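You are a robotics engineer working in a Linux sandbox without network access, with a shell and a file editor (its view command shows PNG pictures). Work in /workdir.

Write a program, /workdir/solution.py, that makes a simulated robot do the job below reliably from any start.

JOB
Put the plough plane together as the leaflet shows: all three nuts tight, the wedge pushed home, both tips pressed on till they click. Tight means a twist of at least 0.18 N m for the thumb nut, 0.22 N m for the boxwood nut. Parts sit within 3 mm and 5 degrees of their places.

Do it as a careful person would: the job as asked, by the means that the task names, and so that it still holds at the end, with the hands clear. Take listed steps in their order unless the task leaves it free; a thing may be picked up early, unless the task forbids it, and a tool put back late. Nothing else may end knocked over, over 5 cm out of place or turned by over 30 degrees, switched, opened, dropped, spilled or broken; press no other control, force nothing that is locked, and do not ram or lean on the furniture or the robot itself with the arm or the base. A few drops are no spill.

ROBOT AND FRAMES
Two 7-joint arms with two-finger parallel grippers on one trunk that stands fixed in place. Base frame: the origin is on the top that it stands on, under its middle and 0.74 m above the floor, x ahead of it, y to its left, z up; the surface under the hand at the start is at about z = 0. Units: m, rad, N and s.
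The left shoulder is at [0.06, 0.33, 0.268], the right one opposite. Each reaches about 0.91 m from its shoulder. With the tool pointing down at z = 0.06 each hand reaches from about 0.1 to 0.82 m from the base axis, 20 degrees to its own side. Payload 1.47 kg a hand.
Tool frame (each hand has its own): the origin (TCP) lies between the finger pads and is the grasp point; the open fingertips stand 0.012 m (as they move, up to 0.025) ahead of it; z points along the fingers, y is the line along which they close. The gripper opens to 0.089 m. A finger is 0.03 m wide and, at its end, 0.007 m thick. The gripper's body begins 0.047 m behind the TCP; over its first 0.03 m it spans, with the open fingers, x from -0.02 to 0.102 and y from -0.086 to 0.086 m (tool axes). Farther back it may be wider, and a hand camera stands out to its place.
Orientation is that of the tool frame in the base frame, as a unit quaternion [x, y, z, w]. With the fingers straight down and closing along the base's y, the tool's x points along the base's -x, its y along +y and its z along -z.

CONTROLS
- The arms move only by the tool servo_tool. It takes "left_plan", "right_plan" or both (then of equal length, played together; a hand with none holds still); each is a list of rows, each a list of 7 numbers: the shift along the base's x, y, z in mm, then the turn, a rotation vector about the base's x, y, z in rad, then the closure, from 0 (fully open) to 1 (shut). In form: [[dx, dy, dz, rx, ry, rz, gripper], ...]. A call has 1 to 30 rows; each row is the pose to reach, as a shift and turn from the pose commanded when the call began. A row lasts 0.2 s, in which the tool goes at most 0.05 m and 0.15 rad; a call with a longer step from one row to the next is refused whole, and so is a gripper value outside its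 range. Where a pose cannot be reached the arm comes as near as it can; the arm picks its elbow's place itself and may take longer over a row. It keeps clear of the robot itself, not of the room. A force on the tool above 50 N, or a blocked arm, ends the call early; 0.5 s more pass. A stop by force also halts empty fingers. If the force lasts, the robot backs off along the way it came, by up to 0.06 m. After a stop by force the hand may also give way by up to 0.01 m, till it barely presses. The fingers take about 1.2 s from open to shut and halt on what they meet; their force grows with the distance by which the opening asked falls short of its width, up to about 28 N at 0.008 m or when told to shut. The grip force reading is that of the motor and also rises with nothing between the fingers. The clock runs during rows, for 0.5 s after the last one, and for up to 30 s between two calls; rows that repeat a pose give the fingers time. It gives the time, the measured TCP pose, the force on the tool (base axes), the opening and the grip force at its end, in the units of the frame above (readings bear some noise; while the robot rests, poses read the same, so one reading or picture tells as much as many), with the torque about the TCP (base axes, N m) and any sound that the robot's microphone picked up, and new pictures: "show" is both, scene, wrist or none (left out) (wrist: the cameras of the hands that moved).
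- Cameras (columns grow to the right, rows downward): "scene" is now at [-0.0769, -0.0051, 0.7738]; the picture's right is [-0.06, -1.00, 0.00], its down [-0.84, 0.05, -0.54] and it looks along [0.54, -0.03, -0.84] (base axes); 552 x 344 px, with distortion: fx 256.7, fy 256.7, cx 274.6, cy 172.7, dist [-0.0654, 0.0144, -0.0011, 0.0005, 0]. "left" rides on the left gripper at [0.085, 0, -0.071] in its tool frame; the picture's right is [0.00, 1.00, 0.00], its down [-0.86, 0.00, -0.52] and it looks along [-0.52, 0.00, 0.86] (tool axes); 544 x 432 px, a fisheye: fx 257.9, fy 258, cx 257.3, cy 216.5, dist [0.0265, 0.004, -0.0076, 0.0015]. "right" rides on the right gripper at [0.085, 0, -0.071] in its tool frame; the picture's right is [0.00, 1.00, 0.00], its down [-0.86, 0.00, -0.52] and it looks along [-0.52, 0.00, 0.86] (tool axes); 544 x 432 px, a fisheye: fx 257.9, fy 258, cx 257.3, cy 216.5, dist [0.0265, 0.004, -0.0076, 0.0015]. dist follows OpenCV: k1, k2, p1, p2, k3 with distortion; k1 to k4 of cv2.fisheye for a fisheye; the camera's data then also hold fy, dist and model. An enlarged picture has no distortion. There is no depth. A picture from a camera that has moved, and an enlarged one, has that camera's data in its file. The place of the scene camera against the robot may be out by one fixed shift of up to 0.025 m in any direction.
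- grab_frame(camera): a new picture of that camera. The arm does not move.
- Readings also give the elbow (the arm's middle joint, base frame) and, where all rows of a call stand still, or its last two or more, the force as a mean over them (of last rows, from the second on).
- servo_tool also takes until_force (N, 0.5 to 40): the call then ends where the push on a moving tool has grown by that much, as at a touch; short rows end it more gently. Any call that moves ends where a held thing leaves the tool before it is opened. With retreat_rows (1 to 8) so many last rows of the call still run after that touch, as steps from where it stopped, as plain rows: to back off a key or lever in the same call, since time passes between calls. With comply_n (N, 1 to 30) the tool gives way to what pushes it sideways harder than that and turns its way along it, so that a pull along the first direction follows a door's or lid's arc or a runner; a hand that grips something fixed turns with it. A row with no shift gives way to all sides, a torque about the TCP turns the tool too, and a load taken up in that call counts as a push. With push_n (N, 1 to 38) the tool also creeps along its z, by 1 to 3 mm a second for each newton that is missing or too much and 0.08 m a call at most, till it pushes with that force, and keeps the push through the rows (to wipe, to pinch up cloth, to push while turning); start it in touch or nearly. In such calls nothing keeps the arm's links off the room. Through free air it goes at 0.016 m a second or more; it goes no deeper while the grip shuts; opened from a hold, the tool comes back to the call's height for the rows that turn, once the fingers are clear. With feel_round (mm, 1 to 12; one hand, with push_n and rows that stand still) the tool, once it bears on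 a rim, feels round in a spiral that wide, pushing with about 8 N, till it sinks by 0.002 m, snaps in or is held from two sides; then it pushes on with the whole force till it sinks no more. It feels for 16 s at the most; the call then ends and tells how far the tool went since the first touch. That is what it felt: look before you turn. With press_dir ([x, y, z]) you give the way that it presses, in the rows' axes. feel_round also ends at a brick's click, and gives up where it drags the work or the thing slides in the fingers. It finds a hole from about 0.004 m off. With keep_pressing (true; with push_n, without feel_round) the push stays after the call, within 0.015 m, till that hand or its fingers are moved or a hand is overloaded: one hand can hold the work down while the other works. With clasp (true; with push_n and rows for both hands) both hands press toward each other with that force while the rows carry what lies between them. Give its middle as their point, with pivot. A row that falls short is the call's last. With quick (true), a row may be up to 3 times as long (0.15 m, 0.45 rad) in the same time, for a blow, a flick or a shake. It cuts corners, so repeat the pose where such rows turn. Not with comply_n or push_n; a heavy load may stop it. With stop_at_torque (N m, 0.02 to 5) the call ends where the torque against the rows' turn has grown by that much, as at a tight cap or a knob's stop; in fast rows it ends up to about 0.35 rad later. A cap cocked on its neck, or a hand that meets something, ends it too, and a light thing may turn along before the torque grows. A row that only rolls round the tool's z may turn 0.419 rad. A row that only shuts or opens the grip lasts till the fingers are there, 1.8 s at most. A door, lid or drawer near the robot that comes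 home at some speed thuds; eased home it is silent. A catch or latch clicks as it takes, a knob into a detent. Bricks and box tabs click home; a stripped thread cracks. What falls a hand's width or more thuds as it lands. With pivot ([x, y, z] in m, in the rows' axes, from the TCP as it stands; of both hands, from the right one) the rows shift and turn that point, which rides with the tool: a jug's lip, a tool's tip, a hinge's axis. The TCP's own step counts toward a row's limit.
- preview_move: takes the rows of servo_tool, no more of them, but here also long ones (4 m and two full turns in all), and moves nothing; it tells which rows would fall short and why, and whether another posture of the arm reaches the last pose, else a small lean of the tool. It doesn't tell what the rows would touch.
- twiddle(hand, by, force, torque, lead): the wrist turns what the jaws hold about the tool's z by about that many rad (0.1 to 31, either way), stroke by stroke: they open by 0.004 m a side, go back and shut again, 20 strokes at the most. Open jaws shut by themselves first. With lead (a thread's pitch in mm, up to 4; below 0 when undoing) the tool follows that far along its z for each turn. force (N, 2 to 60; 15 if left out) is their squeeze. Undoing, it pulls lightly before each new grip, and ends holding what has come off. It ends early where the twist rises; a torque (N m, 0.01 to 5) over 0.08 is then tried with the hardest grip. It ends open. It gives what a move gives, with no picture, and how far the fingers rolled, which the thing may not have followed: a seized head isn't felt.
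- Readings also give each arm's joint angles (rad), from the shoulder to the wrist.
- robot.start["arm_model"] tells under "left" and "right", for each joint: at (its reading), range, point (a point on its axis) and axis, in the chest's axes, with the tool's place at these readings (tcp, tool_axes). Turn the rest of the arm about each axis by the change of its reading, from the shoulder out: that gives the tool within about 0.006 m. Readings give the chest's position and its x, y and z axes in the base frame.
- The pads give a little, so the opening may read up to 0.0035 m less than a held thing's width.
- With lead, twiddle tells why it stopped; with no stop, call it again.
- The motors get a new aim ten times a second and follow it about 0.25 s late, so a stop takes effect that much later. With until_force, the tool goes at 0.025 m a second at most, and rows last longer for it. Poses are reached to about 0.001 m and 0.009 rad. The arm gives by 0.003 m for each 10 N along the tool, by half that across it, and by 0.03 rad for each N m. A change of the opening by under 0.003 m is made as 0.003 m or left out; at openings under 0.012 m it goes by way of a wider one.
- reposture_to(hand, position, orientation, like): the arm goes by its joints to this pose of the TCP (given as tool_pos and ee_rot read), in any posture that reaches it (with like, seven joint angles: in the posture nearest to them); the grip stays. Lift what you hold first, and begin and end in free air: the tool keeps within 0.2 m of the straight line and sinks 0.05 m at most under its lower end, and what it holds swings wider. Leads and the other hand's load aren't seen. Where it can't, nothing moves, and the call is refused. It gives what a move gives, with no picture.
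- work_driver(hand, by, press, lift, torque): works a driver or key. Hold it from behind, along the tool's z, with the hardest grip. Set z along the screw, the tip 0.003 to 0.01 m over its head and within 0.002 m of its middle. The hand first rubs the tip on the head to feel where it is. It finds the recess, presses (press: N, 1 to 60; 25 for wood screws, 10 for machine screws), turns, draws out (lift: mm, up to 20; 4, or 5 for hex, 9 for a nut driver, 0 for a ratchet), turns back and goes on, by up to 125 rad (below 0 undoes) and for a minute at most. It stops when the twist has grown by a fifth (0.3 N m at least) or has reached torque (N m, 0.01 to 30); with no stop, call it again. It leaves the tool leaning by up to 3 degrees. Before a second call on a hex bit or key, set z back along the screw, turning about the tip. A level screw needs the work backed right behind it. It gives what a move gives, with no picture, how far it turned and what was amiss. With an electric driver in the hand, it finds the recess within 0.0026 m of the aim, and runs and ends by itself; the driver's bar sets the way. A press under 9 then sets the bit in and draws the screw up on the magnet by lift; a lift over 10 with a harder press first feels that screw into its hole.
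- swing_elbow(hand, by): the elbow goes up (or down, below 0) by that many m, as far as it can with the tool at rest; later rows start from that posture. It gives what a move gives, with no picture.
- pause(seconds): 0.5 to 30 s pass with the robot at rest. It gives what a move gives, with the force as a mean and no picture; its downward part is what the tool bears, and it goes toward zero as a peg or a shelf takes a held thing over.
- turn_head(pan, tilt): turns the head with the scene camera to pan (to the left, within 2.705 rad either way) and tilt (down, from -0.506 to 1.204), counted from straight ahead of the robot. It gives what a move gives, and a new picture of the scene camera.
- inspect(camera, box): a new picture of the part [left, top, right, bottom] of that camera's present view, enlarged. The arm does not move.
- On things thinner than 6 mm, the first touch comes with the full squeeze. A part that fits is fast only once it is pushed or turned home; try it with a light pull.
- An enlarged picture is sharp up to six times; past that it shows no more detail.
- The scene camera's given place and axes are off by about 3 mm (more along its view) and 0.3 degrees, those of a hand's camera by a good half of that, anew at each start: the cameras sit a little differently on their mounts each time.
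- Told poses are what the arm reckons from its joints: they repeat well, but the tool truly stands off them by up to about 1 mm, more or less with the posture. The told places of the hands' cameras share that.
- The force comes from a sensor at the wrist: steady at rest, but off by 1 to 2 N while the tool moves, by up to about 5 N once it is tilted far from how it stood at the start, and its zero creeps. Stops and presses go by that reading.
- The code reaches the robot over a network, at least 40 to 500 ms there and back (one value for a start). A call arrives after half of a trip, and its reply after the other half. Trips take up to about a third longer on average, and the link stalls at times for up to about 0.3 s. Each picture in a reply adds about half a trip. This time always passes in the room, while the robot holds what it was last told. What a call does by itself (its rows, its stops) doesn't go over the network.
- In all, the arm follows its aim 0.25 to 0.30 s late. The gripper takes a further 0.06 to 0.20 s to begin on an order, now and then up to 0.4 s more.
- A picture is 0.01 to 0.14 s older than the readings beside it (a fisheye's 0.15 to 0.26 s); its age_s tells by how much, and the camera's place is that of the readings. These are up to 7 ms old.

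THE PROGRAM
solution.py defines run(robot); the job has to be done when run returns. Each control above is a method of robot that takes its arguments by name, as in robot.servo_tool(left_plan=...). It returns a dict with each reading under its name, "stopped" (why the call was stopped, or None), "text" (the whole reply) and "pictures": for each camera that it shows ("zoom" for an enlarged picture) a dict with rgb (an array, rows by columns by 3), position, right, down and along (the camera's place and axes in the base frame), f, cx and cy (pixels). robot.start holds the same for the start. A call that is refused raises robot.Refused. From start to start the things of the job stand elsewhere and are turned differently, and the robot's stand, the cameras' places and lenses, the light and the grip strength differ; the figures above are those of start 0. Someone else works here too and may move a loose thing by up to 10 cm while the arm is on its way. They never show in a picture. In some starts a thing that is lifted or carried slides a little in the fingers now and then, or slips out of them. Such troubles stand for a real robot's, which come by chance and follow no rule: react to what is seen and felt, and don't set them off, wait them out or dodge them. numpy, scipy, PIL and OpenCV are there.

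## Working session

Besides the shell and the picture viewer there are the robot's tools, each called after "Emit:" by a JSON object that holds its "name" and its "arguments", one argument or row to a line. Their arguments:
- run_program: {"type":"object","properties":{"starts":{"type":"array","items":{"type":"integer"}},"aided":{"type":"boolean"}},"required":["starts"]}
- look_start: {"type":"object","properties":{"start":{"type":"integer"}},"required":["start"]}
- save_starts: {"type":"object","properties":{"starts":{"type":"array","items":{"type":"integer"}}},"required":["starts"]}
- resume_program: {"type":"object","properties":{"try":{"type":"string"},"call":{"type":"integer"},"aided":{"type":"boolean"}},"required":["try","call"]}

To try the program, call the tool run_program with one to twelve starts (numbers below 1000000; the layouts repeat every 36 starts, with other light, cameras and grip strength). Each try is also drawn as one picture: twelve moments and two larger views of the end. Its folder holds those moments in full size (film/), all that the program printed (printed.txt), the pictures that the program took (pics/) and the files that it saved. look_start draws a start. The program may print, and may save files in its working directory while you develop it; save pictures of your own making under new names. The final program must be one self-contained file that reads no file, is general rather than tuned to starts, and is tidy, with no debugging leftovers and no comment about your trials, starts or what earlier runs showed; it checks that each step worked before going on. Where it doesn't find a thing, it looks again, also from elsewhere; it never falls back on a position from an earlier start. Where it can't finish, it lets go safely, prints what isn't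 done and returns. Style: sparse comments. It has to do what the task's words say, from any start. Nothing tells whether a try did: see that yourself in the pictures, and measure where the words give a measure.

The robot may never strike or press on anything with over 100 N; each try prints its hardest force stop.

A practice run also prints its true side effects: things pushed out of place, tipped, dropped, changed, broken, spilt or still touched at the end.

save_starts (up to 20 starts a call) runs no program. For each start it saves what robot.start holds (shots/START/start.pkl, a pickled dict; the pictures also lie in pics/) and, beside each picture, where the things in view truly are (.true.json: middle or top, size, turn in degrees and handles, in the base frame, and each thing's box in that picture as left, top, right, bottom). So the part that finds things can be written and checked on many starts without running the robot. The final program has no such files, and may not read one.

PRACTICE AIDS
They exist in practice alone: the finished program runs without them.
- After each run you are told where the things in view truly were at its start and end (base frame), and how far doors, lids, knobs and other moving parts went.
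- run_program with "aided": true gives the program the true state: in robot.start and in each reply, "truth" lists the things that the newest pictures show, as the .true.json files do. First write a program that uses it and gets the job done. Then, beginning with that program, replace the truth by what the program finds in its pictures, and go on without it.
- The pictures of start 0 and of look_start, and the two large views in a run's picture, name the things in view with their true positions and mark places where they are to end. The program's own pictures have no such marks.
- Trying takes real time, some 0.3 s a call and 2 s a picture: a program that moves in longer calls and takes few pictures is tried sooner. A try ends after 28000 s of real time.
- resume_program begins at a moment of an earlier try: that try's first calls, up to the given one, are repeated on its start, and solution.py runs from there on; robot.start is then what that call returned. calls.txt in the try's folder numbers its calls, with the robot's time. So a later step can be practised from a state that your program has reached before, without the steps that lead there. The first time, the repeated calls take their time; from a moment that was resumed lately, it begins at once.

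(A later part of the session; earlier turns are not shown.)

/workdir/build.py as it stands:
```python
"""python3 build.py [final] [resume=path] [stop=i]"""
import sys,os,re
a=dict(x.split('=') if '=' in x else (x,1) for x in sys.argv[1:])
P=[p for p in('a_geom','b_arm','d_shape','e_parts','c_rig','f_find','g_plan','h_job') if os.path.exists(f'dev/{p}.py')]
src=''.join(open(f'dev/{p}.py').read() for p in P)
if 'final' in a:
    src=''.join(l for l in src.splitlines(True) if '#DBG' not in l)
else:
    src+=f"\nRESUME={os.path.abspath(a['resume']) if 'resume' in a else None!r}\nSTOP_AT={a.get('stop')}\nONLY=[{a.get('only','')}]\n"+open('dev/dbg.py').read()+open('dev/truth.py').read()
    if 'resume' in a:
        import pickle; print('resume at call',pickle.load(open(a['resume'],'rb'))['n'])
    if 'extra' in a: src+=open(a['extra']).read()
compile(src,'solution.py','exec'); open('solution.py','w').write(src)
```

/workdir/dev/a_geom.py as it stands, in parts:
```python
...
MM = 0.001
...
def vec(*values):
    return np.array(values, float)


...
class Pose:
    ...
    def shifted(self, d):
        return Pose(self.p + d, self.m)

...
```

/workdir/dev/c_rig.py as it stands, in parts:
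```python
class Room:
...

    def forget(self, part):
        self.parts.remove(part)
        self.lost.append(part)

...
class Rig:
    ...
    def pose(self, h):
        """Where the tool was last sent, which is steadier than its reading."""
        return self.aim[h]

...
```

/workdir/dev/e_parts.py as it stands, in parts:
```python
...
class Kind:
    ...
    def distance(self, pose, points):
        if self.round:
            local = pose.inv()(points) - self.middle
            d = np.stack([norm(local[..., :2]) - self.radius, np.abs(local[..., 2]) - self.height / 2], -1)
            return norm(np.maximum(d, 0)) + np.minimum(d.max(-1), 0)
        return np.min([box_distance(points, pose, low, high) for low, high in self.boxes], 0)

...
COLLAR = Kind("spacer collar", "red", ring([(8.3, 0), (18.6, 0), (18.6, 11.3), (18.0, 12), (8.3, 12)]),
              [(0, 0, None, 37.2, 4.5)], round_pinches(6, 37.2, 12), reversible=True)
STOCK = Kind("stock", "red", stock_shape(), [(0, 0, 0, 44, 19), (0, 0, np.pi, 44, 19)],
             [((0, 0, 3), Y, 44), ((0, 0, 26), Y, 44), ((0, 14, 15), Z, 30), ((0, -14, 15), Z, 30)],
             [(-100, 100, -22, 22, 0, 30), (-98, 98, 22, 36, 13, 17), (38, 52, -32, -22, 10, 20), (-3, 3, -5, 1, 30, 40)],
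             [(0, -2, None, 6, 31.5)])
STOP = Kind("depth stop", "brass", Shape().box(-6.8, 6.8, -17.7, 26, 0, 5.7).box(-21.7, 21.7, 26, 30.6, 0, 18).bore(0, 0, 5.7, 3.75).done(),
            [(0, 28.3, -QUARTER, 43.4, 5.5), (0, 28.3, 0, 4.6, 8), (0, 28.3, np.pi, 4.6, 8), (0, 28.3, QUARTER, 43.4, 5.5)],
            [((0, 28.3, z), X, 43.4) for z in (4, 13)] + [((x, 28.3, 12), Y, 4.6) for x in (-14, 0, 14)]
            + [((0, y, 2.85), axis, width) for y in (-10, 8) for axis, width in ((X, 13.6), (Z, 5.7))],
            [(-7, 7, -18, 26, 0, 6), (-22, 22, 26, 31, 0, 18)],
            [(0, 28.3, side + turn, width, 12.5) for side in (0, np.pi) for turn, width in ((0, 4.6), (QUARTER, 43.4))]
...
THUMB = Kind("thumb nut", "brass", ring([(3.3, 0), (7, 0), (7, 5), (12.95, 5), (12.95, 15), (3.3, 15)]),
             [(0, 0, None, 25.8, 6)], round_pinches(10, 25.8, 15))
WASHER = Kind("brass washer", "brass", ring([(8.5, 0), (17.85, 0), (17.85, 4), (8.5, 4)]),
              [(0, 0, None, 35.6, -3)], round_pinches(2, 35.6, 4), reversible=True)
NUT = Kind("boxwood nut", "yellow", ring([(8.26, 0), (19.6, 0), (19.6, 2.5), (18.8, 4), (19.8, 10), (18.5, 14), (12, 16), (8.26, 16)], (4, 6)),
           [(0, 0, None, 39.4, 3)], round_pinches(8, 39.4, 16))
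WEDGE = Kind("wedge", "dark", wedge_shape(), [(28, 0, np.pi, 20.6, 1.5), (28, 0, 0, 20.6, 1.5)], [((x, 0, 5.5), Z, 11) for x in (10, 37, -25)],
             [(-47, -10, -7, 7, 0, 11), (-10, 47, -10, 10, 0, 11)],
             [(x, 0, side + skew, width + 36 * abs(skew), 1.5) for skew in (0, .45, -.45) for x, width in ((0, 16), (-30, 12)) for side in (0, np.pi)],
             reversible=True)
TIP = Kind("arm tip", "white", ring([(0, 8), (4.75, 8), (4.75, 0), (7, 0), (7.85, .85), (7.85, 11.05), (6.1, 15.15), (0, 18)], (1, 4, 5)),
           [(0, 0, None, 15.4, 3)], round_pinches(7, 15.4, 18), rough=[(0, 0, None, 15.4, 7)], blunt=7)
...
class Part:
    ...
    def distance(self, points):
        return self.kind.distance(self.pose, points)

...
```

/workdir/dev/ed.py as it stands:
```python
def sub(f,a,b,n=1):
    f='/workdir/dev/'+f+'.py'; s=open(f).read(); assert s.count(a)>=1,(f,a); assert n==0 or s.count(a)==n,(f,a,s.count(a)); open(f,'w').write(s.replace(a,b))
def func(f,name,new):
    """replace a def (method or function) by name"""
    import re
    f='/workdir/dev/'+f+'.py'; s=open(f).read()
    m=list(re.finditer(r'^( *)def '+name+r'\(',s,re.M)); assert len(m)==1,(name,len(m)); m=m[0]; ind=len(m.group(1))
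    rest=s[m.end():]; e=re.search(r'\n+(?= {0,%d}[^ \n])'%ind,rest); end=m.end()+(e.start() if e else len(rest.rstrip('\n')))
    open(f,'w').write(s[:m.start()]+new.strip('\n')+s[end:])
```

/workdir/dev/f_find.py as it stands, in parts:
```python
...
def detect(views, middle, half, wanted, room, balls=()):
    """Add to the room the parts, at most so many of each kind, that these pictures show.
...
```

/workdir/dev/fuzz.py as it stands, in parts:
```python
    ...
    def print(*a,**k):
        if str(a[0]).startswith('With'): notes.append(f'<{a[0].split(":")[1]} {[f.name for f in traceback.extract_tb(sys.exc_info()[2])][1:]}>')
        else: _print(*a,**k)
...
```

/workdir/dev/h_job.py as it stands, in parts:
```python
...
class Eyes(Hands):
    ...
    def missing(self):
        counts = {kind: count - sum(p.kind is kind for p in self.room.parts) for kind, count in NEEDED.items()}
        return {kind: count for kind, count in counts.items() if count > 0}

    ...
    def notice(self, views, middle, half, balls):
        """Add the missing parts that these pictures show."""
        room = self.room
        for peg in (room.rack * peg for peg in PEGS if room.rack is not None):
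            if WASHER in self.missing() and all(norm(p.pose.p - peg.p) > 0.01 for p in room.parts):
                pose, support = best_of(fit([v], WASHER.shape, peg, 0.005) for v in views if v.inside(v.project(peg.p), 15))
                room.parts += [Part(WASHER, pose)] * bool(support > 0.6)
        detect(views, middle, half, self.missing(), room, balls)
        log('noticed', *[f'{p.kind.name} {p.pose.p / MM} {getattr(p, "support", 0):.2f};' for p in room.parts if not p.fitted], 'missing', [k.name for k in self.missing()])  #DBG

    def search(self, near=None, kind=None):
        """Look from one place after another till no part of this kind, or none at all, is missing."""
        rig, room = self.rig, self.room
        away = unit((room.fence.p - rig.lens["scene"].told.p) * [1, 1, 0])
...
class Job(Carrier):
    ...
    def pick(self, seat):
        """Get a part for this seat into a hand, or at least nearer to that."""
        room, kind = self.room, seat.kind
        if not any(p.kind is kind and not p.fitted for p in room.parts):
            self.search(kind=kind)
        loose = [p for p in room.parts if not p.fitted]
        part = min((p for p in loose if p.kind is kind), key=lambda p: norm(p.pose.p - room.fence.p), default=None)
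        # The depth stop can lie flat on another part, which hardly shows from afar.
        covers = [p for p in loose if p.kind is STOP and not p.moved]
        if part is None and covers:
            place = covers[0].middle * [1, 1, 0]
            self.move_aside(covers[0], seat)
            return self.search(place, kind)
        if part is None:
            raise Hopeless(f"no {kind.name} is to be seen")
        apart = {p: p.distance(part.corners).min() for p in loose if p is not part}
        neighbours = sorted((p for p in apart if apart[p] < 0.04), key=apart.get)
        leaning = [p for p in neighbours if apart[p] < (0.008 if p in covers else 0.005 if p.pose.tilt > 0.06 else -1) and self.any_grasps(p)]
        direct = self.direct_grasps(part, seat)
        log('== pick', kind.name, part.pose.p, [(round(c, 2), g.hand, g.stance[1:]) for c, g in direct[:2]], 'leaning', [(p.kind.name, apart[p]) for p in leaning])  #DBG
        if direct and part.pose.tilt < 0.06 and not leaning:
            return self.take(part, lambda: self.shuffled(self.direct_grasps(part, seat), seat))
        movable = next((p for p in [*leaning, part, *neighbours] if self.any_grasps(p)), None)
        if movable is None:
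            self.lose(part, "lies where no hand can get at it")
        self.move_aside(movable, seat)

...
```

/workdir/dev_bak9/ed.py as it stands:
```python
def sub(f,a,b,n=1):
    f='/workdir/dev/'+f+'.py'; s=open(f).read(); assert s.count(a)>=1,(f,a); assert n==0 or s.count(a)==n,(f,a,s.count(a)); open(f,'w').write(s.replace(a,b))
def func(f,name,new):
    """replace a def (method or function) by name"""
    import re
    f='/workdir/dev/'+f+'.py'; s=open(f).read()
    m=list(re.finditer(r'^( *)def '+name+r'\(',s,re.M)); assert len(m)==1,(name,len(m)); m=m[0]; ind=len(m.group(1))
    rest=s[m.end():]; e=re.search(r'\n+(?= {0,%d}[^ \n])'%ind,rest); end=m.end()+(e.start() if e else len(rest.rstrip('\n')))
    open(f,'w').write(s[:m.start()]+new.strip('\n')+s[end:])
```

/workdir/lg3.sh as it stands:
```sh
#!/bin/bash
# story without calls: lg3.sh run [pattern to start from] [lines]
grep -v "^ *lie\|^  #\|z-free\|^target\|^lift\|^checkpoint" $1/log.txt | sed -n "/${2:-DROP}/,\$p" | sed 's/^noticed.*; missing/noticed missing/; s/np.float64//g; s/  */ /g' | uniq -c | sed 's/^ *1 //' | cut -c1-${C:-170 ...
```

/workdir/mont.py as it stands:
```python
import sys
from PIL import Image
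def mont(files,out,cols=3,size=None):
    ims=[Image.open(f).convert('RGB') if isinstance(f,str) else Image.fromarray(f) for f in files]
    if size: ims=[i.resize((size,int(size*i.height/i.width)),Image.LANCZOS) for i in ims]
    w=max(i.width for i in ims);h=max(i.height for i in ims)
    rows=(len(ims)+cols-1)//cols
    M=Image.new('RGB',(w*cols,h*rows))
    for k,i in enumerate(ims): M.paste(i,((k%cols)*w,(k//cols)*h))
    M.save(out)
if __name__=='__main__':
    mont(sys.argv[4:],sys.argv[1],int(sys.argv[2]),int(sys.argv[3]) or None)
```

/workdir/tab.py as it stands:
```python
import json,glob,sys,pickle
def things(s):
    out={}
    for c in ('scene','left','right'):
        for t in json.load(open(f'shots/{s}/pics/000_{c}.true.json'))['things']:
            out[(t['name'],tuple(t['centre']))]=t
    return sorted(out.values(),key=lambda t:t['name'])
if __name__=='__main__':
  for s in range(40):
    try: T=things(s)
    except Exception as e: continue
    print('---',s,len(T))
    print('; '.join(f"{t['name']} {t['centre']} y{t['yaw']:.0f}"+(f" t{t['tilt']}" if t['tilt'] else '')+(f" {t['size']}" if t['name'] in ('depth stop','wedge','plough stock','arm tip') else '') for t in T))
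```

Emit:
{"name": "run_program", "arguments": {
  "starts": [262,252,281,317,269,353,255,256]
}}

```text
start 262: the program ran to its end; ended at 486 s after 229 calls; force stops 0; side effects: none; picture: runs/053_start262/film.png
truly, at the start (base frame, m): plough stock middle [0.732, 0.12, 0.02], turned -17.0 degrees; wedge middle [0.597, -0.137, 0.006], turned -2.0 degrees; depth stop middle [0.34, 0.041, 0.017], turned -131.0 degrees; spacer collar middle [0.379, 0.02, 0.006], turned -171.0 degrees; brass washer middle [0.305, 0.035, 0.019], turned -180.0 degrees; spacer collar middle [0.53, 0.082, 0.006], turned -135.0 degrees; brass washer middle [0.25, 0.035, 0.019], turned -180.0 degrees; thumb nut middle [0.229, -0.15, 0.008], turned 89.0 degrees; boxwood nut middle [0.304, 0.167, 0.008], turned -83.0 degrees; arm tip middle [0.083, -0.149, 0.009], turned -133.0 degrees; boxwood nut middle [0.094, -0.001, 0.008], turned 104.0 degrees; arm tip middle [0.411, -0.21, 0.009], turned 157.0 degrees; leaflet middle [0.447, -0.351, 0.133], turned 178.0 degrees; plough fence middle [0.5, -0.056, 0.061], turned -180.0 degrees
truly, at the end (base frame, m): plough stock middle [0.501, -0.035, 0.07], turned 180.0 degrees; wedge middle [0.597, -0.137, 0.006], turned -2.0 degrees; depth stop middle [0.501, -0.038, 0.086], turned 180.0 degrees; spacer collar middle [0.441, -0.035, 0.044], turned -136.0 degrees; brass washer middle [0.561, -0.035, 0.082], turned -165.0 degrees; spacer collar middle [0.561, -0.035, 0.044], turned -144.0 degrees; brass washer middle [0.44, -0.035, 0.082], turned -164.0 degrees; thumb nut middle [0.501, -0.031, 0.09], turned -96.0 degrees; boxwood nut middle [0.304, 0.167, 0.008], turned -83.0 degrees; arm tip middle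 [0.083, -0.149, 0.009], turned -133.0 degrees; boxwood nut middle [0.094, -0.001, 0.008], turned 104.0 degrees; arm tip middle [0.411, -0.21, 0.009], turned 157.0 degrees; leaflet middle [0.447, -0.351, 0.133], turned 178.0 degrees

start 252: the program ran to its end; ended at 438 s after 218 calls; force stops 0; side effects: none; picture: runs/053_start252/film.png
truly, at the start (base frame, m): plough stock middle [0.263, -0.154, 0.02], turned 114.0 degrees; wedge middle [0.143, 0.099, 0.006], turned 92.0 degrees; depth stop middle [0.709, 0.167, 0.009], turned -152.0 degrees; spacer collar middle [0.521, -0.037, 0.006], turned -166.0 degrees; brass washer middle [0.695, -0.035, 0.019], turned 0.0 degrees; spacer collar middle [0.48, -0.15, 0.006], turned -21.0 degrees; brass washer middle [0.75, -0.035, 0.019], turned 0.0 degrees; thumb nut middle [0.793, -0.181, 0.008], turned 29.0 degrees; boxwood nut middle [0.631, -0.142, 0.008], turned 112.0 degrees; arm tip middle [0.605, 0.191, 0.009], turned 164.0 degrees; boxwood nut middle [0.67, 0.168, 0.008], turned 92.0 degrees; leaflet middle [0.596, 0.364, 0.133], turned 3.0 degrees; plough fence middle [0.5, 0.056, 0.061], turned 0.0 degrees
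truly, at the end (base frame, m): plough stock middle [0.5, 0.035, 0.07], turned 0.0 degrees; wedge middle [0.143, 0.099, 0.006], turned 92.0 degrees; depth stop middle [0.5, 0.038, 0.086], turned 0.0 degrees; spacer collar middle [0.44, 0.035, 0.044], turned 157.0 degrees; brass washer middle [0.441, 0.035, 0.082], turned 14.0 degrees; spacer collar middle [0.561, 0.035, 0.044], turned -15.0 degrees; brass washer middle [0.56, 0.034, 0.082], turned 0.0 degrees; thumb nut middle [0.5, 0.031, 0.09], turned 115.0 degrees; boxwood nut middle [0.631, -0.142, 0.008], turned 112.0 degrees; arm tip middle [0.605, 0.191, 0.009], turned 164.0 degrees; boxwood nut middle [0.67, 0.168, 0.008], turned 92.0 degrees; arm tip middle [0.63, 0.105, 0.009], turned 80.0 degrees; leaflet middle [0.596, 0.364, 0.133], turned 3.0 degrees

start 281: the program ran to its end; ended at 522 s after 235 calls; force stops 0; side effects: none; picture: runs/053_start281/film.png
truly, at the start (base frame, m): plough stock middle [0.749, -0.078, 0.02], turned 32.0 degrees; wedge middle [0.49, -0.198, 0.006], turned -40.0 degrees; depth stop middle [0.436, 0.027, 0.021], turned -7.0 degrees; spacer collar middle [0.352, -0.15, 0.006], turned 61.0 degrees; brass washer middle [0.305, 0.035, 0.019], turned -180.0 degrees; spacer collar middle [0.425, 0.033, 0.006], turned 128.0 degrees; brass washer middle [0.25, 0.035, 0.019], turned -180.0 degrees; thumb nut middle [0.354, 0.123, 0.008], turned 30.0 degrees; boxwood nut middle [0.186, -0.228, 0.008], turned 85.0 degrees; arm tip middle [0.432, 0.148, 0.009], turned 44.0 degrees; boxwood nut middle [0.271, -0.042, 0.008], turned -18.0 degrees; arm tip middle [0.404, -0.128, 0.009], turned 127.0 degrees; plough fence middle [0.5, -0.056, 0.061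], turned -180.0 degrees; leaflet middle [0.491, -0.375, 0.133], turned 179.0 degrees
truly, at the end (base frame, m): plough stock middle [0.5, -0.035, 0.07], turned -180.0 degrees; wedge middle [0.49, -0.198, 0.006], turned -40.0 degrees; depth stop middle [0.5, -0.038, 0.086], turned -180.0 degrees; spacer collar middle [0.44, -0.035, 0.044], turned 73.0 degrees; brass washer middle [0.56, -0.035, 0.082], turned -165.0 degrees; spacer collar middle [0.56, -0.035, 0.044], turned -158.0 degrees; brass washer middle [0.44, -0.035, 0.082], turned -166.0 degrees; thumb nut middle [0.5, -0.031, 0.09], turned 160.0 degrees; boxwood nut middle [0.186, -0.228, 0.008], turned 85.0 degrees; arm tip middle [0.432, 0.148, 0.009], turned 44.0 degrees; boxwood nut middle [0.271, -0.042, 0.008], turned -18.0 degrees; arm tip middle [0.404, -0.128, 0.009], turned 127.0 degrees; leaflet middle [0.491, -0.375, 0.133], turned 179.0 degrees
With the spacer collar: the depth stop is not where it was.

start 317: the program ran to its end; ended at 536 s after 242 calls; force stops 0; side effects: none; picture: runs/053_start317/film.png
truly, at the start (base frame, m): plough stock middle [0.749, -0.078, 0.02], turned 32.0 degrees; wedge middle [0.49, -0.198, 0.006], turned -40.0 degrees; depth stop middle [0.436, 0.027, 0.021], turned -7.0 degrees; spacer collar middle [0.352, -0.151, 0.006], turned 60.0 degrees; brass washer middle [0.305, 0.035, 0.019], turned -180.0 degrees; spacer collar middle [0.425, 0.033, 0.006], turned 128.0 degrees; brass washer middle [0.25, 0.035, 0.019], turned 180.0 degrees; thumb nut middle [0.354, 0.123, 0.008], turned 30.0 degrees; boxwood nut middle [0.186, -0.228, 0.008], turned 85.0 degrees; arm tip middle [0.432, 0.148, 0.009], turned 44.0 degrees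; boxwood nut middle [0.271, -0.042, 0.008], turned -18.0 degrees; arm tip middle [0.404, -0.128, 0.009], turned 127.0 degrees; leaflet middle [0.491, -0.375, 0.133], turned 179.0 degrees; plough fence middle [0.5, -0.056, 0.061], turned 180.0 degrees
truly, at the end (base frame, m): plough stock middle [0.5, -0.035, 0.07], turned -180.0 degrees; wedge middle [0.49, -0.198, 0.006], turned -40.0 degrees; depth stop middle [0.501, -0.037, 0.086], turned -180.0 degrees; spacer collar middle [0.44, -0.035, 0.044], turned 104.0 degrees; brass washer middle [0.561, -0.035, 0.082], turned -165.0 degrees; spacer collar middle [0.56, -0.035, 0.044], turned 10.0 degrees; brass washer middle [0.441, -0.035, 0.082], turned -164.0 degrees; thumb nut middle [0.5, -0.031, 0.09], turned 159.0 degrees; boxwood nut middle [0.186, -0.228, 0.008], turned 85.0 degrees; arm tip middle [0.432, 0.148, 0.009], turned 44.0 degrees; boxwood nut middle [0.271, -0.042, 0.008], turned -18.0 degrees; arm tip middle [0.404, -0.128, 0.009], turned 127.0 degrees; leaflet middle [0.491, -0.375, 0.133], turned 179.0 degrees
With the spacer collar: the depth stop is not where it was.
With the spacer collar: the spacer collar is not where it was.
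With the spacer collar: no hand can get at the spacer collar.
With the depth stop: the depth stop lies where no hand can get at it.

start 269: the program ran to its end; ended at 528 s after 232 calls; force stops 0; side effects: none; picture: runs/053_start269/film.png
truly, at the start (base frame, m): plough stock middle [0.228, 0.185, 0.02], turned -95.0 degrees; wedge middle [0.491, 0.168, 0.006], turned 19.0 degrees; depth stop middle [0.797, -0.013, 0.026], turned -105.0 degrees; spacer collar middle [0.098, 0.008, 0.006], turned -149.0 degrees; brass washer middle [0.695, -0.035, 0.019], turned 0.0 degrees; spacer collar middle [0.32, 0.018, 0.006], turned -74.0 degrees; brass washer middle [0.75, -0.035, 0.019], turned 0.0 degrees; thumb nut middle [0.732, 0.157, 0.008], turned -23.0 degrees; boxwood nut middle [0.413, -0.091, 0.008], turned -174.0 degrees; arm tip middle [0.738, -0.093, 0.009], turned 162.0 degrees; boxwood nut middle [0.507, -0.056, 0.008], turned 152.0 degrees; arm tip middle [0.57, -0.081, 0.009], turned -43.0 degrees; leaflet middle [0.499, 0.35, 0.133], turned 0.0 degrees; plough fence middle [0.5, 0.056, 0.061], turned 0.0 degrees
truly, at the end (base frame, m): plough stock middle [0.5, 0.035, 0.07], turned 0.0 degrees; wedge middle [0.491, 0.168, 0.006], turned 19.0 degrees; depth stop middle [0.5, 0.038, 0.086], turned 0.0 degrees; spacer collar middle [0.56, 0.035, 0.044], turned 139.0 degrees; brass washer middle [0.44, 0.036, 0.082], turned 16.0 degrees; spacer collar middle [0.44, 0.035, 0.044], turned -89.0 degrees; brass washer middle [0.561, 0.035, 0.082], turned 0.0 degrees; thumb nut middle [0.5, 0.031, 0.09], turned 93.0 degrees; boxwood nut middle [0.413, -0.091, 0.008], turned -174.0 degrees; arm tip middle [0.738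, -0.093, 0.009], turned 162.0 degrees; boxwood nut middle [0.507, -0.056, 0.008], turned 152.0 degrees; arm tip middle [0.57, -0.081, 0.009], turned -43.0 degrees; leaflet middle [0.499, 0.35, 0.133], turned 0.0 degrees
With the depth stop: the part slipped out of the fingers.
With the depth stop: the part slipped out of the fingers.

start 353: the program ran to its end; ended at 533 s after 249 calls; force stops 0; side effects: none; picture: runs/053_start353/film.png
truly, at the start (base frame, m): plough stock middle [0.749, -0.078, 0.02], turned 32.0 degrees; wedge middle [0.49, -0.198, 0.006], turned -40.0 degrees; depth stop middle [0.436, 0.027, 0.021], turned -7.0 degrees; spacer collar middle [0.352, -0.151, 0.006], turned 60.0 degrees; brass washer middle [0.305, 0.035, 0.019], turned -180.0 degrees; spacer collar middle [0.425, 0.033, 0.006], turned 128.0 degrees; brass washer middle [0.25, 0.035, 0.019], turned 180.0 degrees; thumb nut middle [0.354, 0.123, 0.008], turned 30.0 degrees; boxwood nut middle [0.186, -0.228, 0.008], turned 85.0 degrees; arm tip middle [0.432, 0.148, 0.009], turned 44.0 degrees; boxwood nut middle [0.271, -0.042, 0.008], turned -18.0 degrees; arm tip middle [0.404, -0.128, 0.009], turned 127.0 degrees; leaflet middle [0.491, -0.375, 0.133], turned 179.0 degrees; plough fence middle [0.5, -0.056, 0.061], turned 180.0 degrees
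truly, at the end (base frame, m): plough stock middle [0.5, -0.036, 0.07], turned 180.0 degrees; wedge middle [0.49, -0.198, 0.006], turned -40.0 degrees; depth stop middle [0.5, -0.038, 0.086], turned 180.0 degrees; spacer collar middle [0.44, -0.035, 0.044], turned 74.0 degrees; brass washer middle [0.561, -0.036, 0.082], turned -165.0 degrees; spacer collar middle [0.56, -0.035, 0.044], turned -157.0 degrees; brass washer middle [0.44, -0.036, 0.082], turned -164.0 degrees; thumb nut middle [0.5, -0.031, 0.09], turned 160.0 degrees; boxwood nut middle [0.186, -0.228, 0.008], turned 85.0 degrees; arm tip middle [0.432, 0.148, 0.009], turned 44.0 degrees; boxwood nut middle [0.271, -0.042, 0.008], turned -18.0 degrees; arm tip middle [0.404, -0.128, 0.009], turned 127.0 degrees; leaflet middle [0.491, -0.375, 0.133], turned 179.0 degrees
With the spacer collar: the depth stop is not where it was.

start 255: the program ran to its end; ended at 423 s after 215 calls; force stops 0; side effects: none; picture: runs/053_start255/film.png
truly, at the start (base frame, m): plough stock middle [0.58, 0.176, 0.02], turned 151.0 degrees; wedge middle [0.798, 0.046, 0.006], turned 160.0 degrees; depth stop middle [0.129, -0.066, 0.009], turned -15.0 degrees; spacer collar middle [0.628, 0.022, 0.006], turned -104.0 degrees; brass washer middle [0.255, 0.035, 0.019], turned -180.0 degrees; spacer collar middle [0.779, -0.185, 0.006], turned -48.0 degrees; brass washer middle [0.2, 0.035, 0.019], turned 180.0 degrees; thumb nut middle [0.272, -0.203, 0.008], turned 148.0 degrees; boxwood nut middle [0.273, -0.106, 0.008], turned 38.0 degrees; arm tip middle [0.398, -0.214, 0.009], turned -27.0 degrees; boxwood nut middle [0.246, 0.223, 0.008], turned -9.0 degrees; arm tip middle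 [0.412, 0.041, 0.009], turned -157.0 degrees; plough fence middle [0.45, -0.056, 0.061], turned 180.0 degrees; leaflet middle [0.398, -0.367, 0.133], turned -178.0 degrees
truly, at the end (base frame, m): plough stock middle [0.45, -0.035, 0.07], turned -180.0 degrees; wedge middle [0.798, 0.046, 0.006], turned 160.0 degrees; depth stop middle [0.45, -0.038, 0.086], turned -179.0 degrees; spacer collar middle [0.51, -0.035, 0.044], turned -113.0 degrees; brass washer middle [0.51, -0.035, 0.082], turned -164.0 degrees; brass washer middle [0.39, -0.035, 0.082], turned -165.0 degrees; thumb nut middle [0.45, -0.031, 0.09], turned -67.0 degrees; boxwood nut middle [0.273, -0.106, 0.008], turned 38.0 degrees; arm tip middle [0.398, -0.214, 0.009], turned -27.0 degrees; boxwood nut middle [0.246, 0.223, 0.008], turned -9.0 degrees; arm tip middle [0.412, 0.041, 0.009], turned -157.0 degrees; leaflet middle [0.398, -0.367, 0.133], turned -178.0 degrees

start 256: the program ran to its end; ended at 426 s after 219 calls; force stops 0; side effects: none; picture: runs/053_start256/film.png
truly, at the start (base frame, m): plough stock middle [0.43, -0.171, 0.02], turned -112.0 degrees; wedge middle [0.429, 0.161, 0.006], turned 26.0 degrees; depth stop middle [0.607, -0.07, 0.009], turned -4.0 degrees; spacer collar middle [0.289, 0.025, 0.006], turned -89.0 degrees; brass washer middle [0.695, -0.035, 0.019], turned 0.0 degrees; spacer collar middle [0.25, -0.117, 0.006], turned 54.0 degrees; brass washer middle [0.75, -0.035, 0.019], turned 0.0 degrees; thumb nut middle [0.551, 0.185, 0.008], turned -29.0 degrees; boxwood nut middle [0.76, 0.153, 0.008], turned -166.0 degrees; arm tip middle [0.589, -0.246, 0.009], turned 74.0 degrees; boxwood nut middle [0.692, 0.038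, 0.008], turned -53.0 degrees; arm tip middle [0.361, 0.012, 0.009], turned 177.0 degrees; plough fence middle [0.5, 0.056, 0.061], turned 0.0 degrees; leaflet middle [0.54, 0.358, 0.133], turned 1.0 degrees
truly, at the end (base frame, m): plough stock middle [0.5, 0.035, 0.07], turned 0.0 degrees; wedge middle [0.429, 0.161, 0.006], turned 26.0 degrees; depth stop middle [0.499, 0.038, 0.086], turned 0.0 degrees; spacer collar middle [0.44, 0.036, 0.044], turned -104.0 degrees; brass washer middle [0.44, 0.035, 0.082], turned 16.0 degrees; spacer collar middle [0.56, 0.035, 0.044], turned 24.0 degrees; brass washer middle [0.56, 0.035, 0.082], turned 1.0 degrees; thumb nut middle [0.5, 0.031, 0.09], turned 28.0 degrees; boxwood nut middle [0.76, 0.153, 0.008], turned -166.0 degrees; arm tip middle [0.589, -0.246, 0.009], turned 74.0 degrees; boxwood nut middle [0.692, 0.038, 0.008], turned -53.0 degrees; arm tip middle [0.361, 0.012, 0.009], turned 177.0 degrees; leaflet middle [0.54, 0.358, 0.133], turned 1.0 degrees
With the spacer collar: the part slipped out of the fingers.
```

```bash
cd /workdir && for r in runs/053_*; do echo -n "$r: "; grep "^pressed to" $r/log.txt | sed 's/.* \(-\?[0-9.]*\)\]/\1/' | tr '\n' ' '; echo; done; C=200 ./lg3.sh runs/053_start317 "fence" 50;  C=200 ./lg3.sh runs/053_start269 "pick depth" 24; grep -n "^   lie\|^look depth\|FAILED\|== pick" runs/053_start281/log.txt | head -12 | cut -c1-200
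```

```text
runs/053_start252: 1.62 1.84 1.92 2.14 1.76 2.04 -0.94 0.94 1.72 1.84 1.92 2.04 
runs/053_start255: 0.22 0.34 0.32 0.74 0.16 0.44 -0.73 0.44 0.12 0.44 0.12 0.34 
runs/053_start256: -0.18 0.14 -0.08 -0.06 0.06 0.14 -0.97 0.24 0.02 0.14 -0.28 0.04 
runs/053_start262: 2.32 2.74 2.12 2.34 1.76 1.94 1.97 2.44 2.42 2.74 1.92 2.34 
runs/053_start269: -1.08 -0.86 -1.18 -0.96 -1.24 -1.06 -0.01 -0.96 -0.98 -0.56 -1.18 -0.86 
runs/053_start281: 0.52 0.74 0.52 0.54 0.86 1.04 1.24 0.84 0.82 1.04 0.62 0.94 
runs/053_start317: 0.42 0.44 0.22 0.24 0.76 1.04 1.21 0.34 -0.08 0.24 0.12 0.24 
runs/053_start353: -0.18 -0.16 -0.28 -0.06 0.46 0.54 -0.68 0.04 -0.28 -0.06 -0.38 0.14 
fence [ 0.50 -0.05 -0.01] [(array([ 0.50, -0.03, -0.00]), (0.85)), (array([ 0.50, -0.03, -0.00]), (0.68))]
leaflet [ 0.50 -0.28 0.00] 0.84
rack [0.30 0.04 0.00] 0.79
noticed missing []
== pick spacer collar [ 0.42 0.03 -0.00] [] leaning [('depth stop', (-0.0022126381076011184))]
calib left [ 0.99 0.92 -0.24] 0.94
look depth stop [ 0.09 38.84 9.05] -27.61 0.41 tilt 39.29 
FAILED the depth stop is not where it was ['pick:1885', 'move_aside:1857', 'take:1688', 'close_look:1633', 'lose:1621']
noticed missing []
== pick spacer collar [ 0.42 0.03 -0.00] [((0.16), 'left', (0, 0)), ((0.48), 'left', (0, 0))] leaning []
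look spacer collar [-0.32 0.35 0.00] 0.0 0.43 tilt 0.0 
FAILED the spacer collar is not where it was ['pick:1881', 'take:1688', 'close_look:1633', 'lose:1621']
noticed missing []
== pick spacer collar [0.43 0.03 0.00] [((0.16), 'left', (0, 0)), ((0.48), 'left', (0, 0.006))] leaning []
look spacer collar [ 1.36 -19.39 18.41] -7.52 0.51 tilt 82.1 
FAILED no hand can get at the spacer collar ['pick:1881', 'take:1676']
== pick spacer collar [0.43 0.01 0.02] [] leaning []
look spacer collar [0.94 1.92 0.00] -0.21 0.49 tilt 82.1 
noticed missing []
== pick spacer collar [0.43 0.03 0.00] [((0.28), 'left', (0, 0)), ((0.48), 'left', (0, 0))] leaning []
look spacer collar [-0.24 -0.30 0.00] -0.0 0.67 tilt 0.0 
fence [ 0.22 0.29 -0.00] -0.1 0.77
held [-0.09 -0.41 0.52] -0.0 0.73 free [0.04 0.02 0.03] [0.13 0.06 0.00] 0.73
feel 0 in by 11.0
gap spacer collar [-0.15 -0.25 0.55] 0.5 
pressed to [ 0.70 -0.98 0.42]
pressed to [ 0.47 -1.20 0.44]
== pick spacer collar [ 0.35 -0.15 0.00] [((0.03), 'left', (0, 0)), ((0.04), 'left', (0, 0))] leaning []
look spacer collar [0.74 0.38 0.00] 0.0 0.71 tilt 0.0 
held [ 0.36 -0.19 0.64] -0.0 0.73 free [ 0.13 -0.00 0.10] [-0.02 0.26 -0.00] 0.73
feel 0 in by 11.0
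gap spacer collar [-0.05 -0.18 -0.06] 0.5 
pressed to [-0.44 -1.04 0.22]
pressed to [ 0.57 -0.86 0.24]
== pick stock [ 0.75 -0.08 0.00] [((1.61), 'right', (0.15, 0)), ((1.87), 'right', (0.3, 0))] leaning []
calib right [-0.78 0.22 0.03] 0.99
look stock [0.05 0.65 0.00] 0.19 0.88 tilt 0.0 
held [0.42 0.24 0.42] -0.13 0.78 free [ 0.01 0.02 -0.02] [0.11 0.06 0.01] 0.79
feel 0 in by 11.0
gap stock [-0.00 -0.36 -0.41] 0.72 
pressed to [-1.07 1.26 0.76]
pressed to [-1.23 1.44 1.04]
== pick depth stop [ 0.49 -0.01 0.04] [] leaning []
FAILED the depth stop lies where no hand can get at it ['pick:1884', 'lose:1621']
noticed missing []
== pick depth stop [ 0.47 0.08 -0.00] [((0.39), 'left', (0, 0)), ((0.67), 'left', (0.15, 0))] leaning []
look depth stop [-1.13 -0.23 -0.00] 0.01 0.89 tilt 0.0 
held [ 0.30 -0.44 0.79] 0.08 0.91 free [ 0.02 0.02 -0.01] [0.11 0.25 0.02] 0.9
feel 0 in by 7.0
gap depth stop [-0.09 -0.27 0.75] 0.78 
== pick depth stop [ 0.79 -0.01 0.02] [] leaning []
look depth stop [-4.04 1.56 -2.37] -0.23 0.77 tilt 1.48 
FAILED the part slipped out of the fingers ['pick:1885', 'move_aside:1858', 'shelve:1846', 'put_down:1747', 'go:1511', 'travel:1058', 'follow:872', 'servo:849', 'check_hold:864']
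noticed missing []
== pick depth stop [ 0.89 -0.03 0.01] [] leaning []
look depth stop [ 0.01 0.57 -0.00] -0.34 0.71 tilt 164.29 
FAILED the part slipped out of the fingers ['pick:1885', 'move_aside:1858', 'shelve:1846', 'put_down:1747', 'go:1511', 'travel:1058', 'follow:872', 'servo:849', 'check_hold:864']
noticed missing []
== pick depth stop [ 0.79 -0.13 -0.00] [((0.73), 'right', (0.3, 0)), ((0.88), 'right', (0.15, 0))] leaning []
look depth stop [ 1.30 0.64 -0.00] -0.44 0.91 tilt 0.0 
held [ 0.27 0.64 -1.13] -0.23 0.9 free [-0.09 -0.07 -0.18] [-0.22 -0.15 -0.15] 0.92
feel 0 in by 7.0
gap depth stop [-0.16 0.33 -0.93] 0.77 
pressed to [ 0.71 1.65 -0.01]
pressed to [ 0.80 1.19 -0.96]
== pick thumb nut [ 0.73 0.16 -0.00] [((0.7), 'left', (0, 0)), ((0.71), 'left', (0, 0))] leaning []
calib left [-0.14 0.55 -0.43] 0.95
look thumb nut [ 0.36 2.07 -0.00] 0.0 0.71 tilt 0.0 
held [ 0.13 -0.14 -0.61] -0.0 0.63 free [0.19 0.26 0.17] [ 0.96 0.18 -0.01] 0.62
 stud [-1.99 0.10 -0.00] 0.8
touch at [0.00 0.00 7.91]
pull -3.5
 stud [0.00 0.00 0.00] 0.0
gap thumb nut [0.16 0.00 0.35] 0.56 
10:== pick spacer collar [ 0.42  0.03 -0.00] [] leaning [('depth stop', np.float64(-0.00213074524878918))]
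14:   lie False 0.0 0.17 -0.0
15:   lie True 3.91 0.28 3.64
16:   lie True 21.47 0.47 -5.48
17:   lie True 30.39 0.46 -5.37
18:   lie True 30.06 0.46 -5.59
19:   lie True 30.68 0.37 -0.49
20:   lie True 27.2 0.29 -7.12
21:look depth stop [-11.91  17.44   7.89] -10.87 0.41 tilt 21.47 
22:FAILED the depth stop is not where it was ['pick:1885', 'move_aside:1857', 'take:1688', 'close_look:1633', 'lose:1621']
27:== pick spacer collar [ 0.42  0.03 -0.00] [] leaning [('depth stop', np.float64(-0.0024713256307118264))]
30:   lie False 0.0 0.63 -5.7
```

```bash
cd /workdir && python3 mont.py /tmp/m.png 3 500 $(for s in 281 317 353; do ls runs/053_start$s/o*_look.jpg | head -1; done) $(ls runs/052_start245/o*_look.jpg | head -1) $(ls runs/053_start281/o*_look.jpg | sed -n 2p) $(ls runs/053_start317/o*_look.jpg | sed -n 2p) && for s in 281 317 353; do ls runs/053_start$s/o*_look.jpg | head -3; grep -n "^noticed" runs/053_start$s/log.txt | head -3 | grep -o "depth stop [^;]*;"; done
```

```text
runs/053_start281/o020_look.jpg
runs/053_start281/o037_look.jpg
runs/053_start281/o039_look.jpg
depth stop [442.13  21.45   0.00] 0.81;
depth stop [440.63  21.35   2.23] 0.73;
runs/053_start317/o020_look.jpg
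runs/053_start317/o028_look.jpg
runs/053_start317/o035_look.jpg
depth stop [442.99  21.38   0.00] 0.81;
depth stop [494.71 -13.86  35.97] 0.61;
depth stop [494.71 -13.86  35.97] 0.61;
runs/053_start353/o020_look.jpg
runs/053_start353/o027_look.jpg
runs/053_start353/o030_look.jpg
depth stop [442.72  21.19   0.00] 0.80;
depth stop [431.60  21.22   7.59] 0.56;
```

View /tmp/m.png

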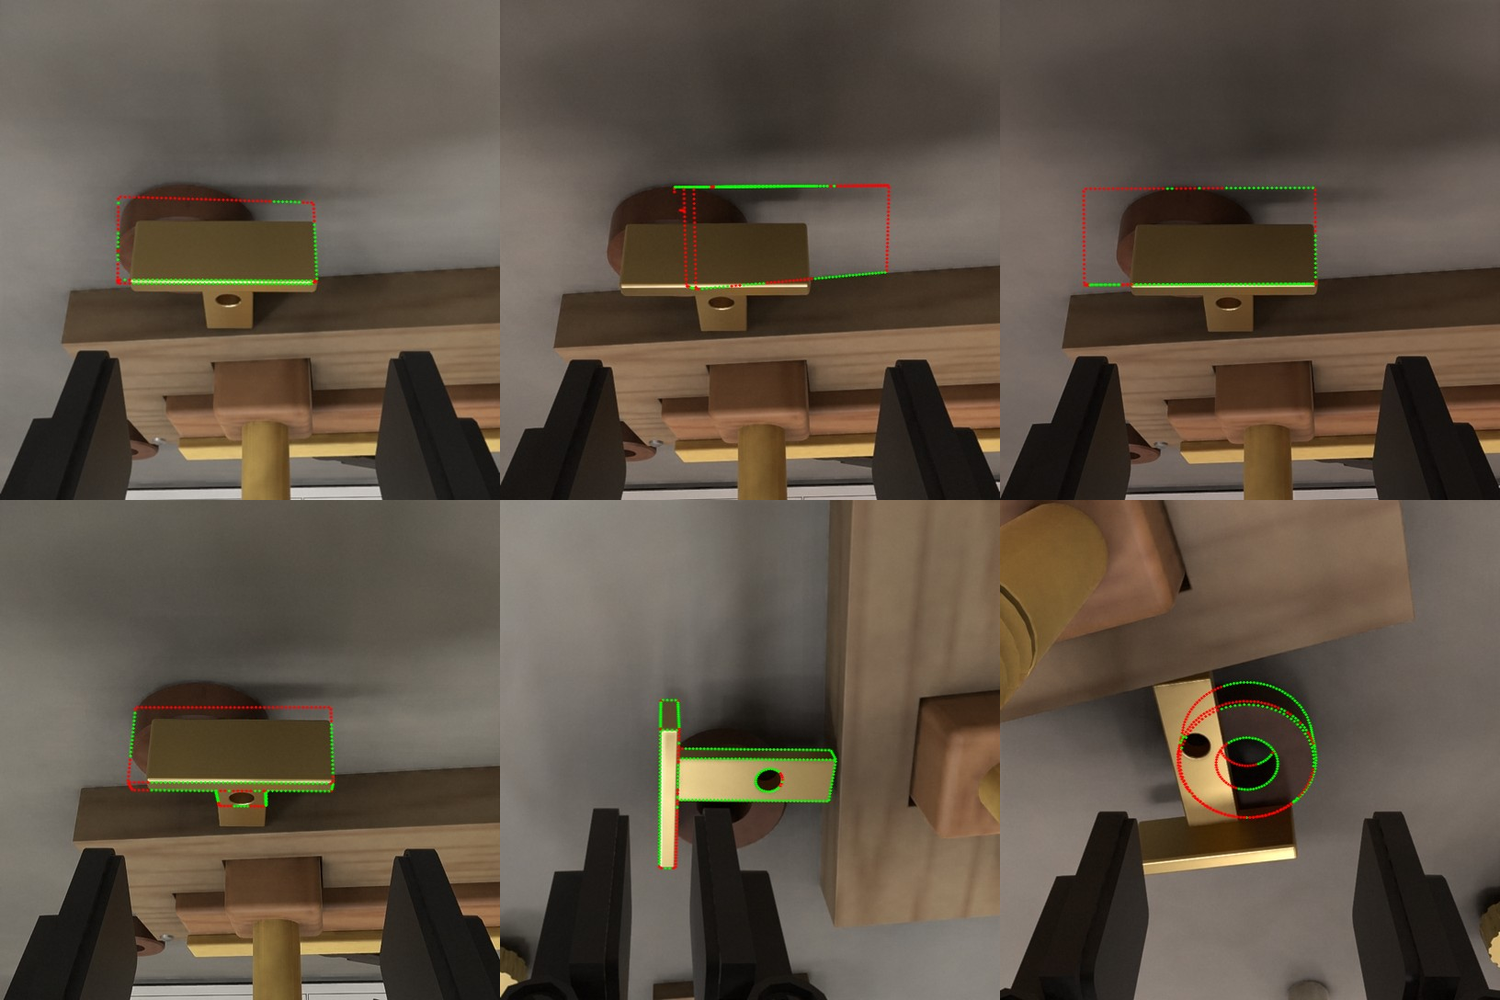

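```bash
cd /workdir && export OMP_NUM_THREADS=1 && cat > /tmp/settle.py <<'E'
exec(open('/workdir/dev/lib.py').read())
import re
from tab import things
K={k.name:k for k in (COLLAR,STOCK,STOP,THUMB,WASHER,NUT,WEDGE,TIP)}
eye=vec(-0.077,-0.005,0.774)
for r in sorted(glob.glob('runs/04[3-9]_*')+glob.glob('runs/05[123]_*'),key=lambda r:int(r.split('start')[1])%36):
    s=int(r.split('start')[1]); fs=sorted(glob.glob(r+'/o*_look.jpg'))
    if not fs: continue
    n=re.search(r'o(\d+)_',fs[0]).group(1)
    try: d=pickle.load(open(f'{r}/v{n}.pkl','rb'))
    except Exception: continue
    parts=[Part(K[n],Pose(p,m)) for n,p,m,_,_ in d['parts']]
    st=[p for p in parts if p.kind is STOP]
    if not st: continue
    st=st[0]; t=[t for t in things(s%36) if t['name']=='depth stop'][0]
    ov=min(o.distance(st.corners).min() for o in parts if o is not st); ov2=min(st.distance(o.corners).min() for o in parts if o is not st)
    if ov>0.008: continue
    e0=(st.middle-vec(*t['centre']))/MM; k=0
    while min(o.distance(st.corners).min() for o in parts if o is not st)<-0.002:
        ray=eye-st.middle; st.pose=st.pose.shifted(0.001*ray/ray[2]); k+=1
    print(s%36,r[5:],'tilt %.0f/%d'%(np.degrees(st.pose.tilt),t['tilt']),'ov %.1f %.1f'%(ov/MM,ov2/MM),e0,'lift',k,(st.middle-vec(*t['centre']))/MM)
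E
python3 /tmp/settle.py
```

```text
2 046_start218 tilt 0/29 ov -3.2 -0.2 [270.26  90.11  70.53] lift 2 [268.88  90.21  72.53]
2 044_start218 tilt 0/29 ov -6.0 -2.4 [ 1.42 -1.35 -6.  ] lift 14 [-2.37  0.93  8.  ]
2 045_start218 tilt 0/29 ov -3.2 -0.2 [270.26  90.11  70.53] lift 2 [268.88  90.21  72.53]
2 051_start254 tilt 0/29 ov -6.0 -2.3 [ 2.97 -2.57 -6.  ] lift 14 [-0.85 -0.27  8.  ]
2 052_start290 tilt 22/29 ov -3.7 -1.9 [-1.84 -1.92 -5.47] lift 2 [-2.37 -1.59 -3.47]
8 049_start224 tilt 26/23 ov 0.9 2.3 [0.61 0.91 0.05] lift 0 [0.61 0.91 0.05]
8 052_start260 tilt 0/23 ov -7.0 -2.1 [ 8.58  0.57 -5.  ] lift 8 [ 0.38 -2.44  3.  ]
9 049_start225 tilt 22/23 ov -4.1 -2.2 [ 0.54 -1.78 -3.98] lift 3 [-1.31 -2.27 -0.98]
9 052_start261 tilt 23/23 ov -3.3 -2.1 [ 0.69  1.66 -3.46] lift 2 [-0.54  1.32 -1.46]
10 049_start226 tilt 27/19 ov 1.8 1.2 [-3.67 -1.66  0.93] lift 0 [-3.67 -1.66  0.93]
10 052_start262 tilt 23/19 ov 1.6 0.7 [-0.89 -2.38  4.19] lift 0 [-0.89 -2.38  4.19]
10 053_start262 tilt 24/19 ov 1.9 0.5 [-1.03 -2.37  4.17] lift 0 [-1.03 -2.37  4.17]
11 049_start227 tilt 0/0 ov 5.9 3.9 [-0.78  0.86 -0.  ] lift 0 [-0.78  0.86 -0.  ]
29 048_start209 tilt 0/0 ov -5.0 -2.0 [  8.26   2.12 -12.  ] lift 10 [ 1.45  1.67 -2.  ]
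29 053_start353 tilt 0/0 ov -5.1 -2.2 [  7.44   0.6  -12.  ] lift 10 [ 0.64  0.17 -2.  ]
29 052_start353 tilt 0/0 ov -5.1 -2.2 [  7.45   0.6  -12.  ] lift 10 [ 0.65  0.17 -2.  ]
29 052_start245 tilt 0/0 ov -5.1 -2.0 [  6.21   1.59 -12.  ] lift 10 [-0.58  1.15 -2.  ]
29 051_start245 tilt 0/0 ov -5.1 -2.0 [  6.21   1.6  -12.  ] lift 10 [-0.58  1.16 -2.  ]
29 052_start281 tilt 0/0 ov -5.1 -2.1 [  5.65   2.19 -12.  ] lift 10 [-1.13  1.75 -2.  ]
29 053_start281 tilt 0/0 ov -5.0 -2.1 [  6.9    0.86 -12.  ] lift 10 [ 0.1   0.43 -2.  ]
29 052_start317 tilt 0/0 ov -4.9 -2.2 [  7.79   0.73 -12.  ] lift 10 [ 0.99  0.3  -2.  ]
29 053_start317 tilt 0/0 ov -4.9 -2.2 [  7.8    0.78 -12.  ] lift 10 [ 0.99  0.35 -2.  ]
35 048_start215 tilt 28/28 ov -0.0 -0.2 [-0.93 -0.74  0.79] lift 0 [-0.93 -0.74  0.79]
35 051_start251 tilt 27/28 ov -0.3 -0.7 [-0.52 -0.08  0.3 ] lift 0 [-0.52 -0.08  0.3 ]
35 052_start287 tilt 27/28 ov 0.0 -0.1 [ 0.48 -2.26  0.86] lift 0 [ 0.48 -2.26  0.86]
```

```bash
cd /workdir && export OMP_NUM_THREADS=1 && cat > /tmp/e4.py <<'E'
exec(open('/workdir/dev/ed.py').read())
sub('h_job','''        detect(views, middle, half, self.missing(), room, balls)
''','''        detect(views, middle, half, self.missing(), room, balls)
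        for cover, other in product(room.covers(), room.parts):
            while other is not cover and other.distance(cover.corners).min() < -0.002:
                ray = views[0].pose.p - cover.middle
                cover.pose = cover.pose.shifted(0.001 * ray / ray[2])
''')
sub('c_rig','''    def forget(self, part):
''','''    def covers(self):
        """The parts that may lie on top of others, which hardly shows from afar."""
        return [part for part in self.parts if part.kind is STOP and not part.moved]

    def forget(self, part):
''')
sub('h_job','''        # The depth stop can lie flat on another part, which hardly shows from afar.
        covers = [p for p in loose if p.kind is STOP and not p.moved]
''','''        covers = room.covers()
''')
E
python3 /tmp/e4.py; grep -n "def pick" -A30 dev/h_job.py; python3 build.py stop=5
```

```text
422:    def pick(self, seat):
423-        """Get a part for this seat into a hand, or at least nearer to that."""
424-        room, kind = self.room, seat.kind
425-        if not any(p.kind is kind and not p.fitted for p in room.parts):
426-            self.search(kind=kind)
427-        loose = [p for p in room.parts if not p.fitted]
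428-        part = min((p for p in loose if p.kind is kind), key=lambda p: norm(p.pose.p - room.fence.p), default=None)
429-        covers = room.covers()
430-        if part is None and covers:
431-            place = covers[0].middle * [1, 1, 0]
432-            self.move_aside(covers[0], seat)
433-            return self.search(place, kind)
434-        if part is None:
435-            raise Hopeless(f"no {kind.name} is to be seen")
436-        apart = {p: p.distance(part.corners).min() for p in loose if p is not part}
437-        neighbours = sorted((p for p in apart if apart[p] < 0.04), key=apart.get)
438-        leaning = [p for p in neighbours if apart[p] < (0.008 if p in covers else 0.005 if p.pose.tilt > 0.06 else -1) and self.any_grasps(p)]
439-        direct = self.direct_grasps(part, seat)
440-        log('== pick', kind.name, part.pose.p, [(round(c, 2), g.hand, g.stance[1:]) for c, g in direct[:2]], 'leaning', [(p.kind.name, apart[p]) for p in leaning])  #DBG
441-        if direct and part.pose.tilt < 0.06 and not leaning:
442-            return self.take(part, lambda: self.shuffled(self.direct_grasps(part, seat), seat))
443-        movable = next((p for p in [*leaning, part, *neighbours] if self.any_grasps(p)), None)
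444-        if movable is None:
445-            self.lose(part, "lies where no hand can get at it")
446-        self.move_aside(movable, seat)
447-
448-    # ------------------------------------------------------------ measuring at the seat
449-
450-    def expected(self, seat):
451-        return (self.stock.part.pose * self.stock.pose.inv() if seat.on_stock else self.room.fence) * seat.pose
452-
```

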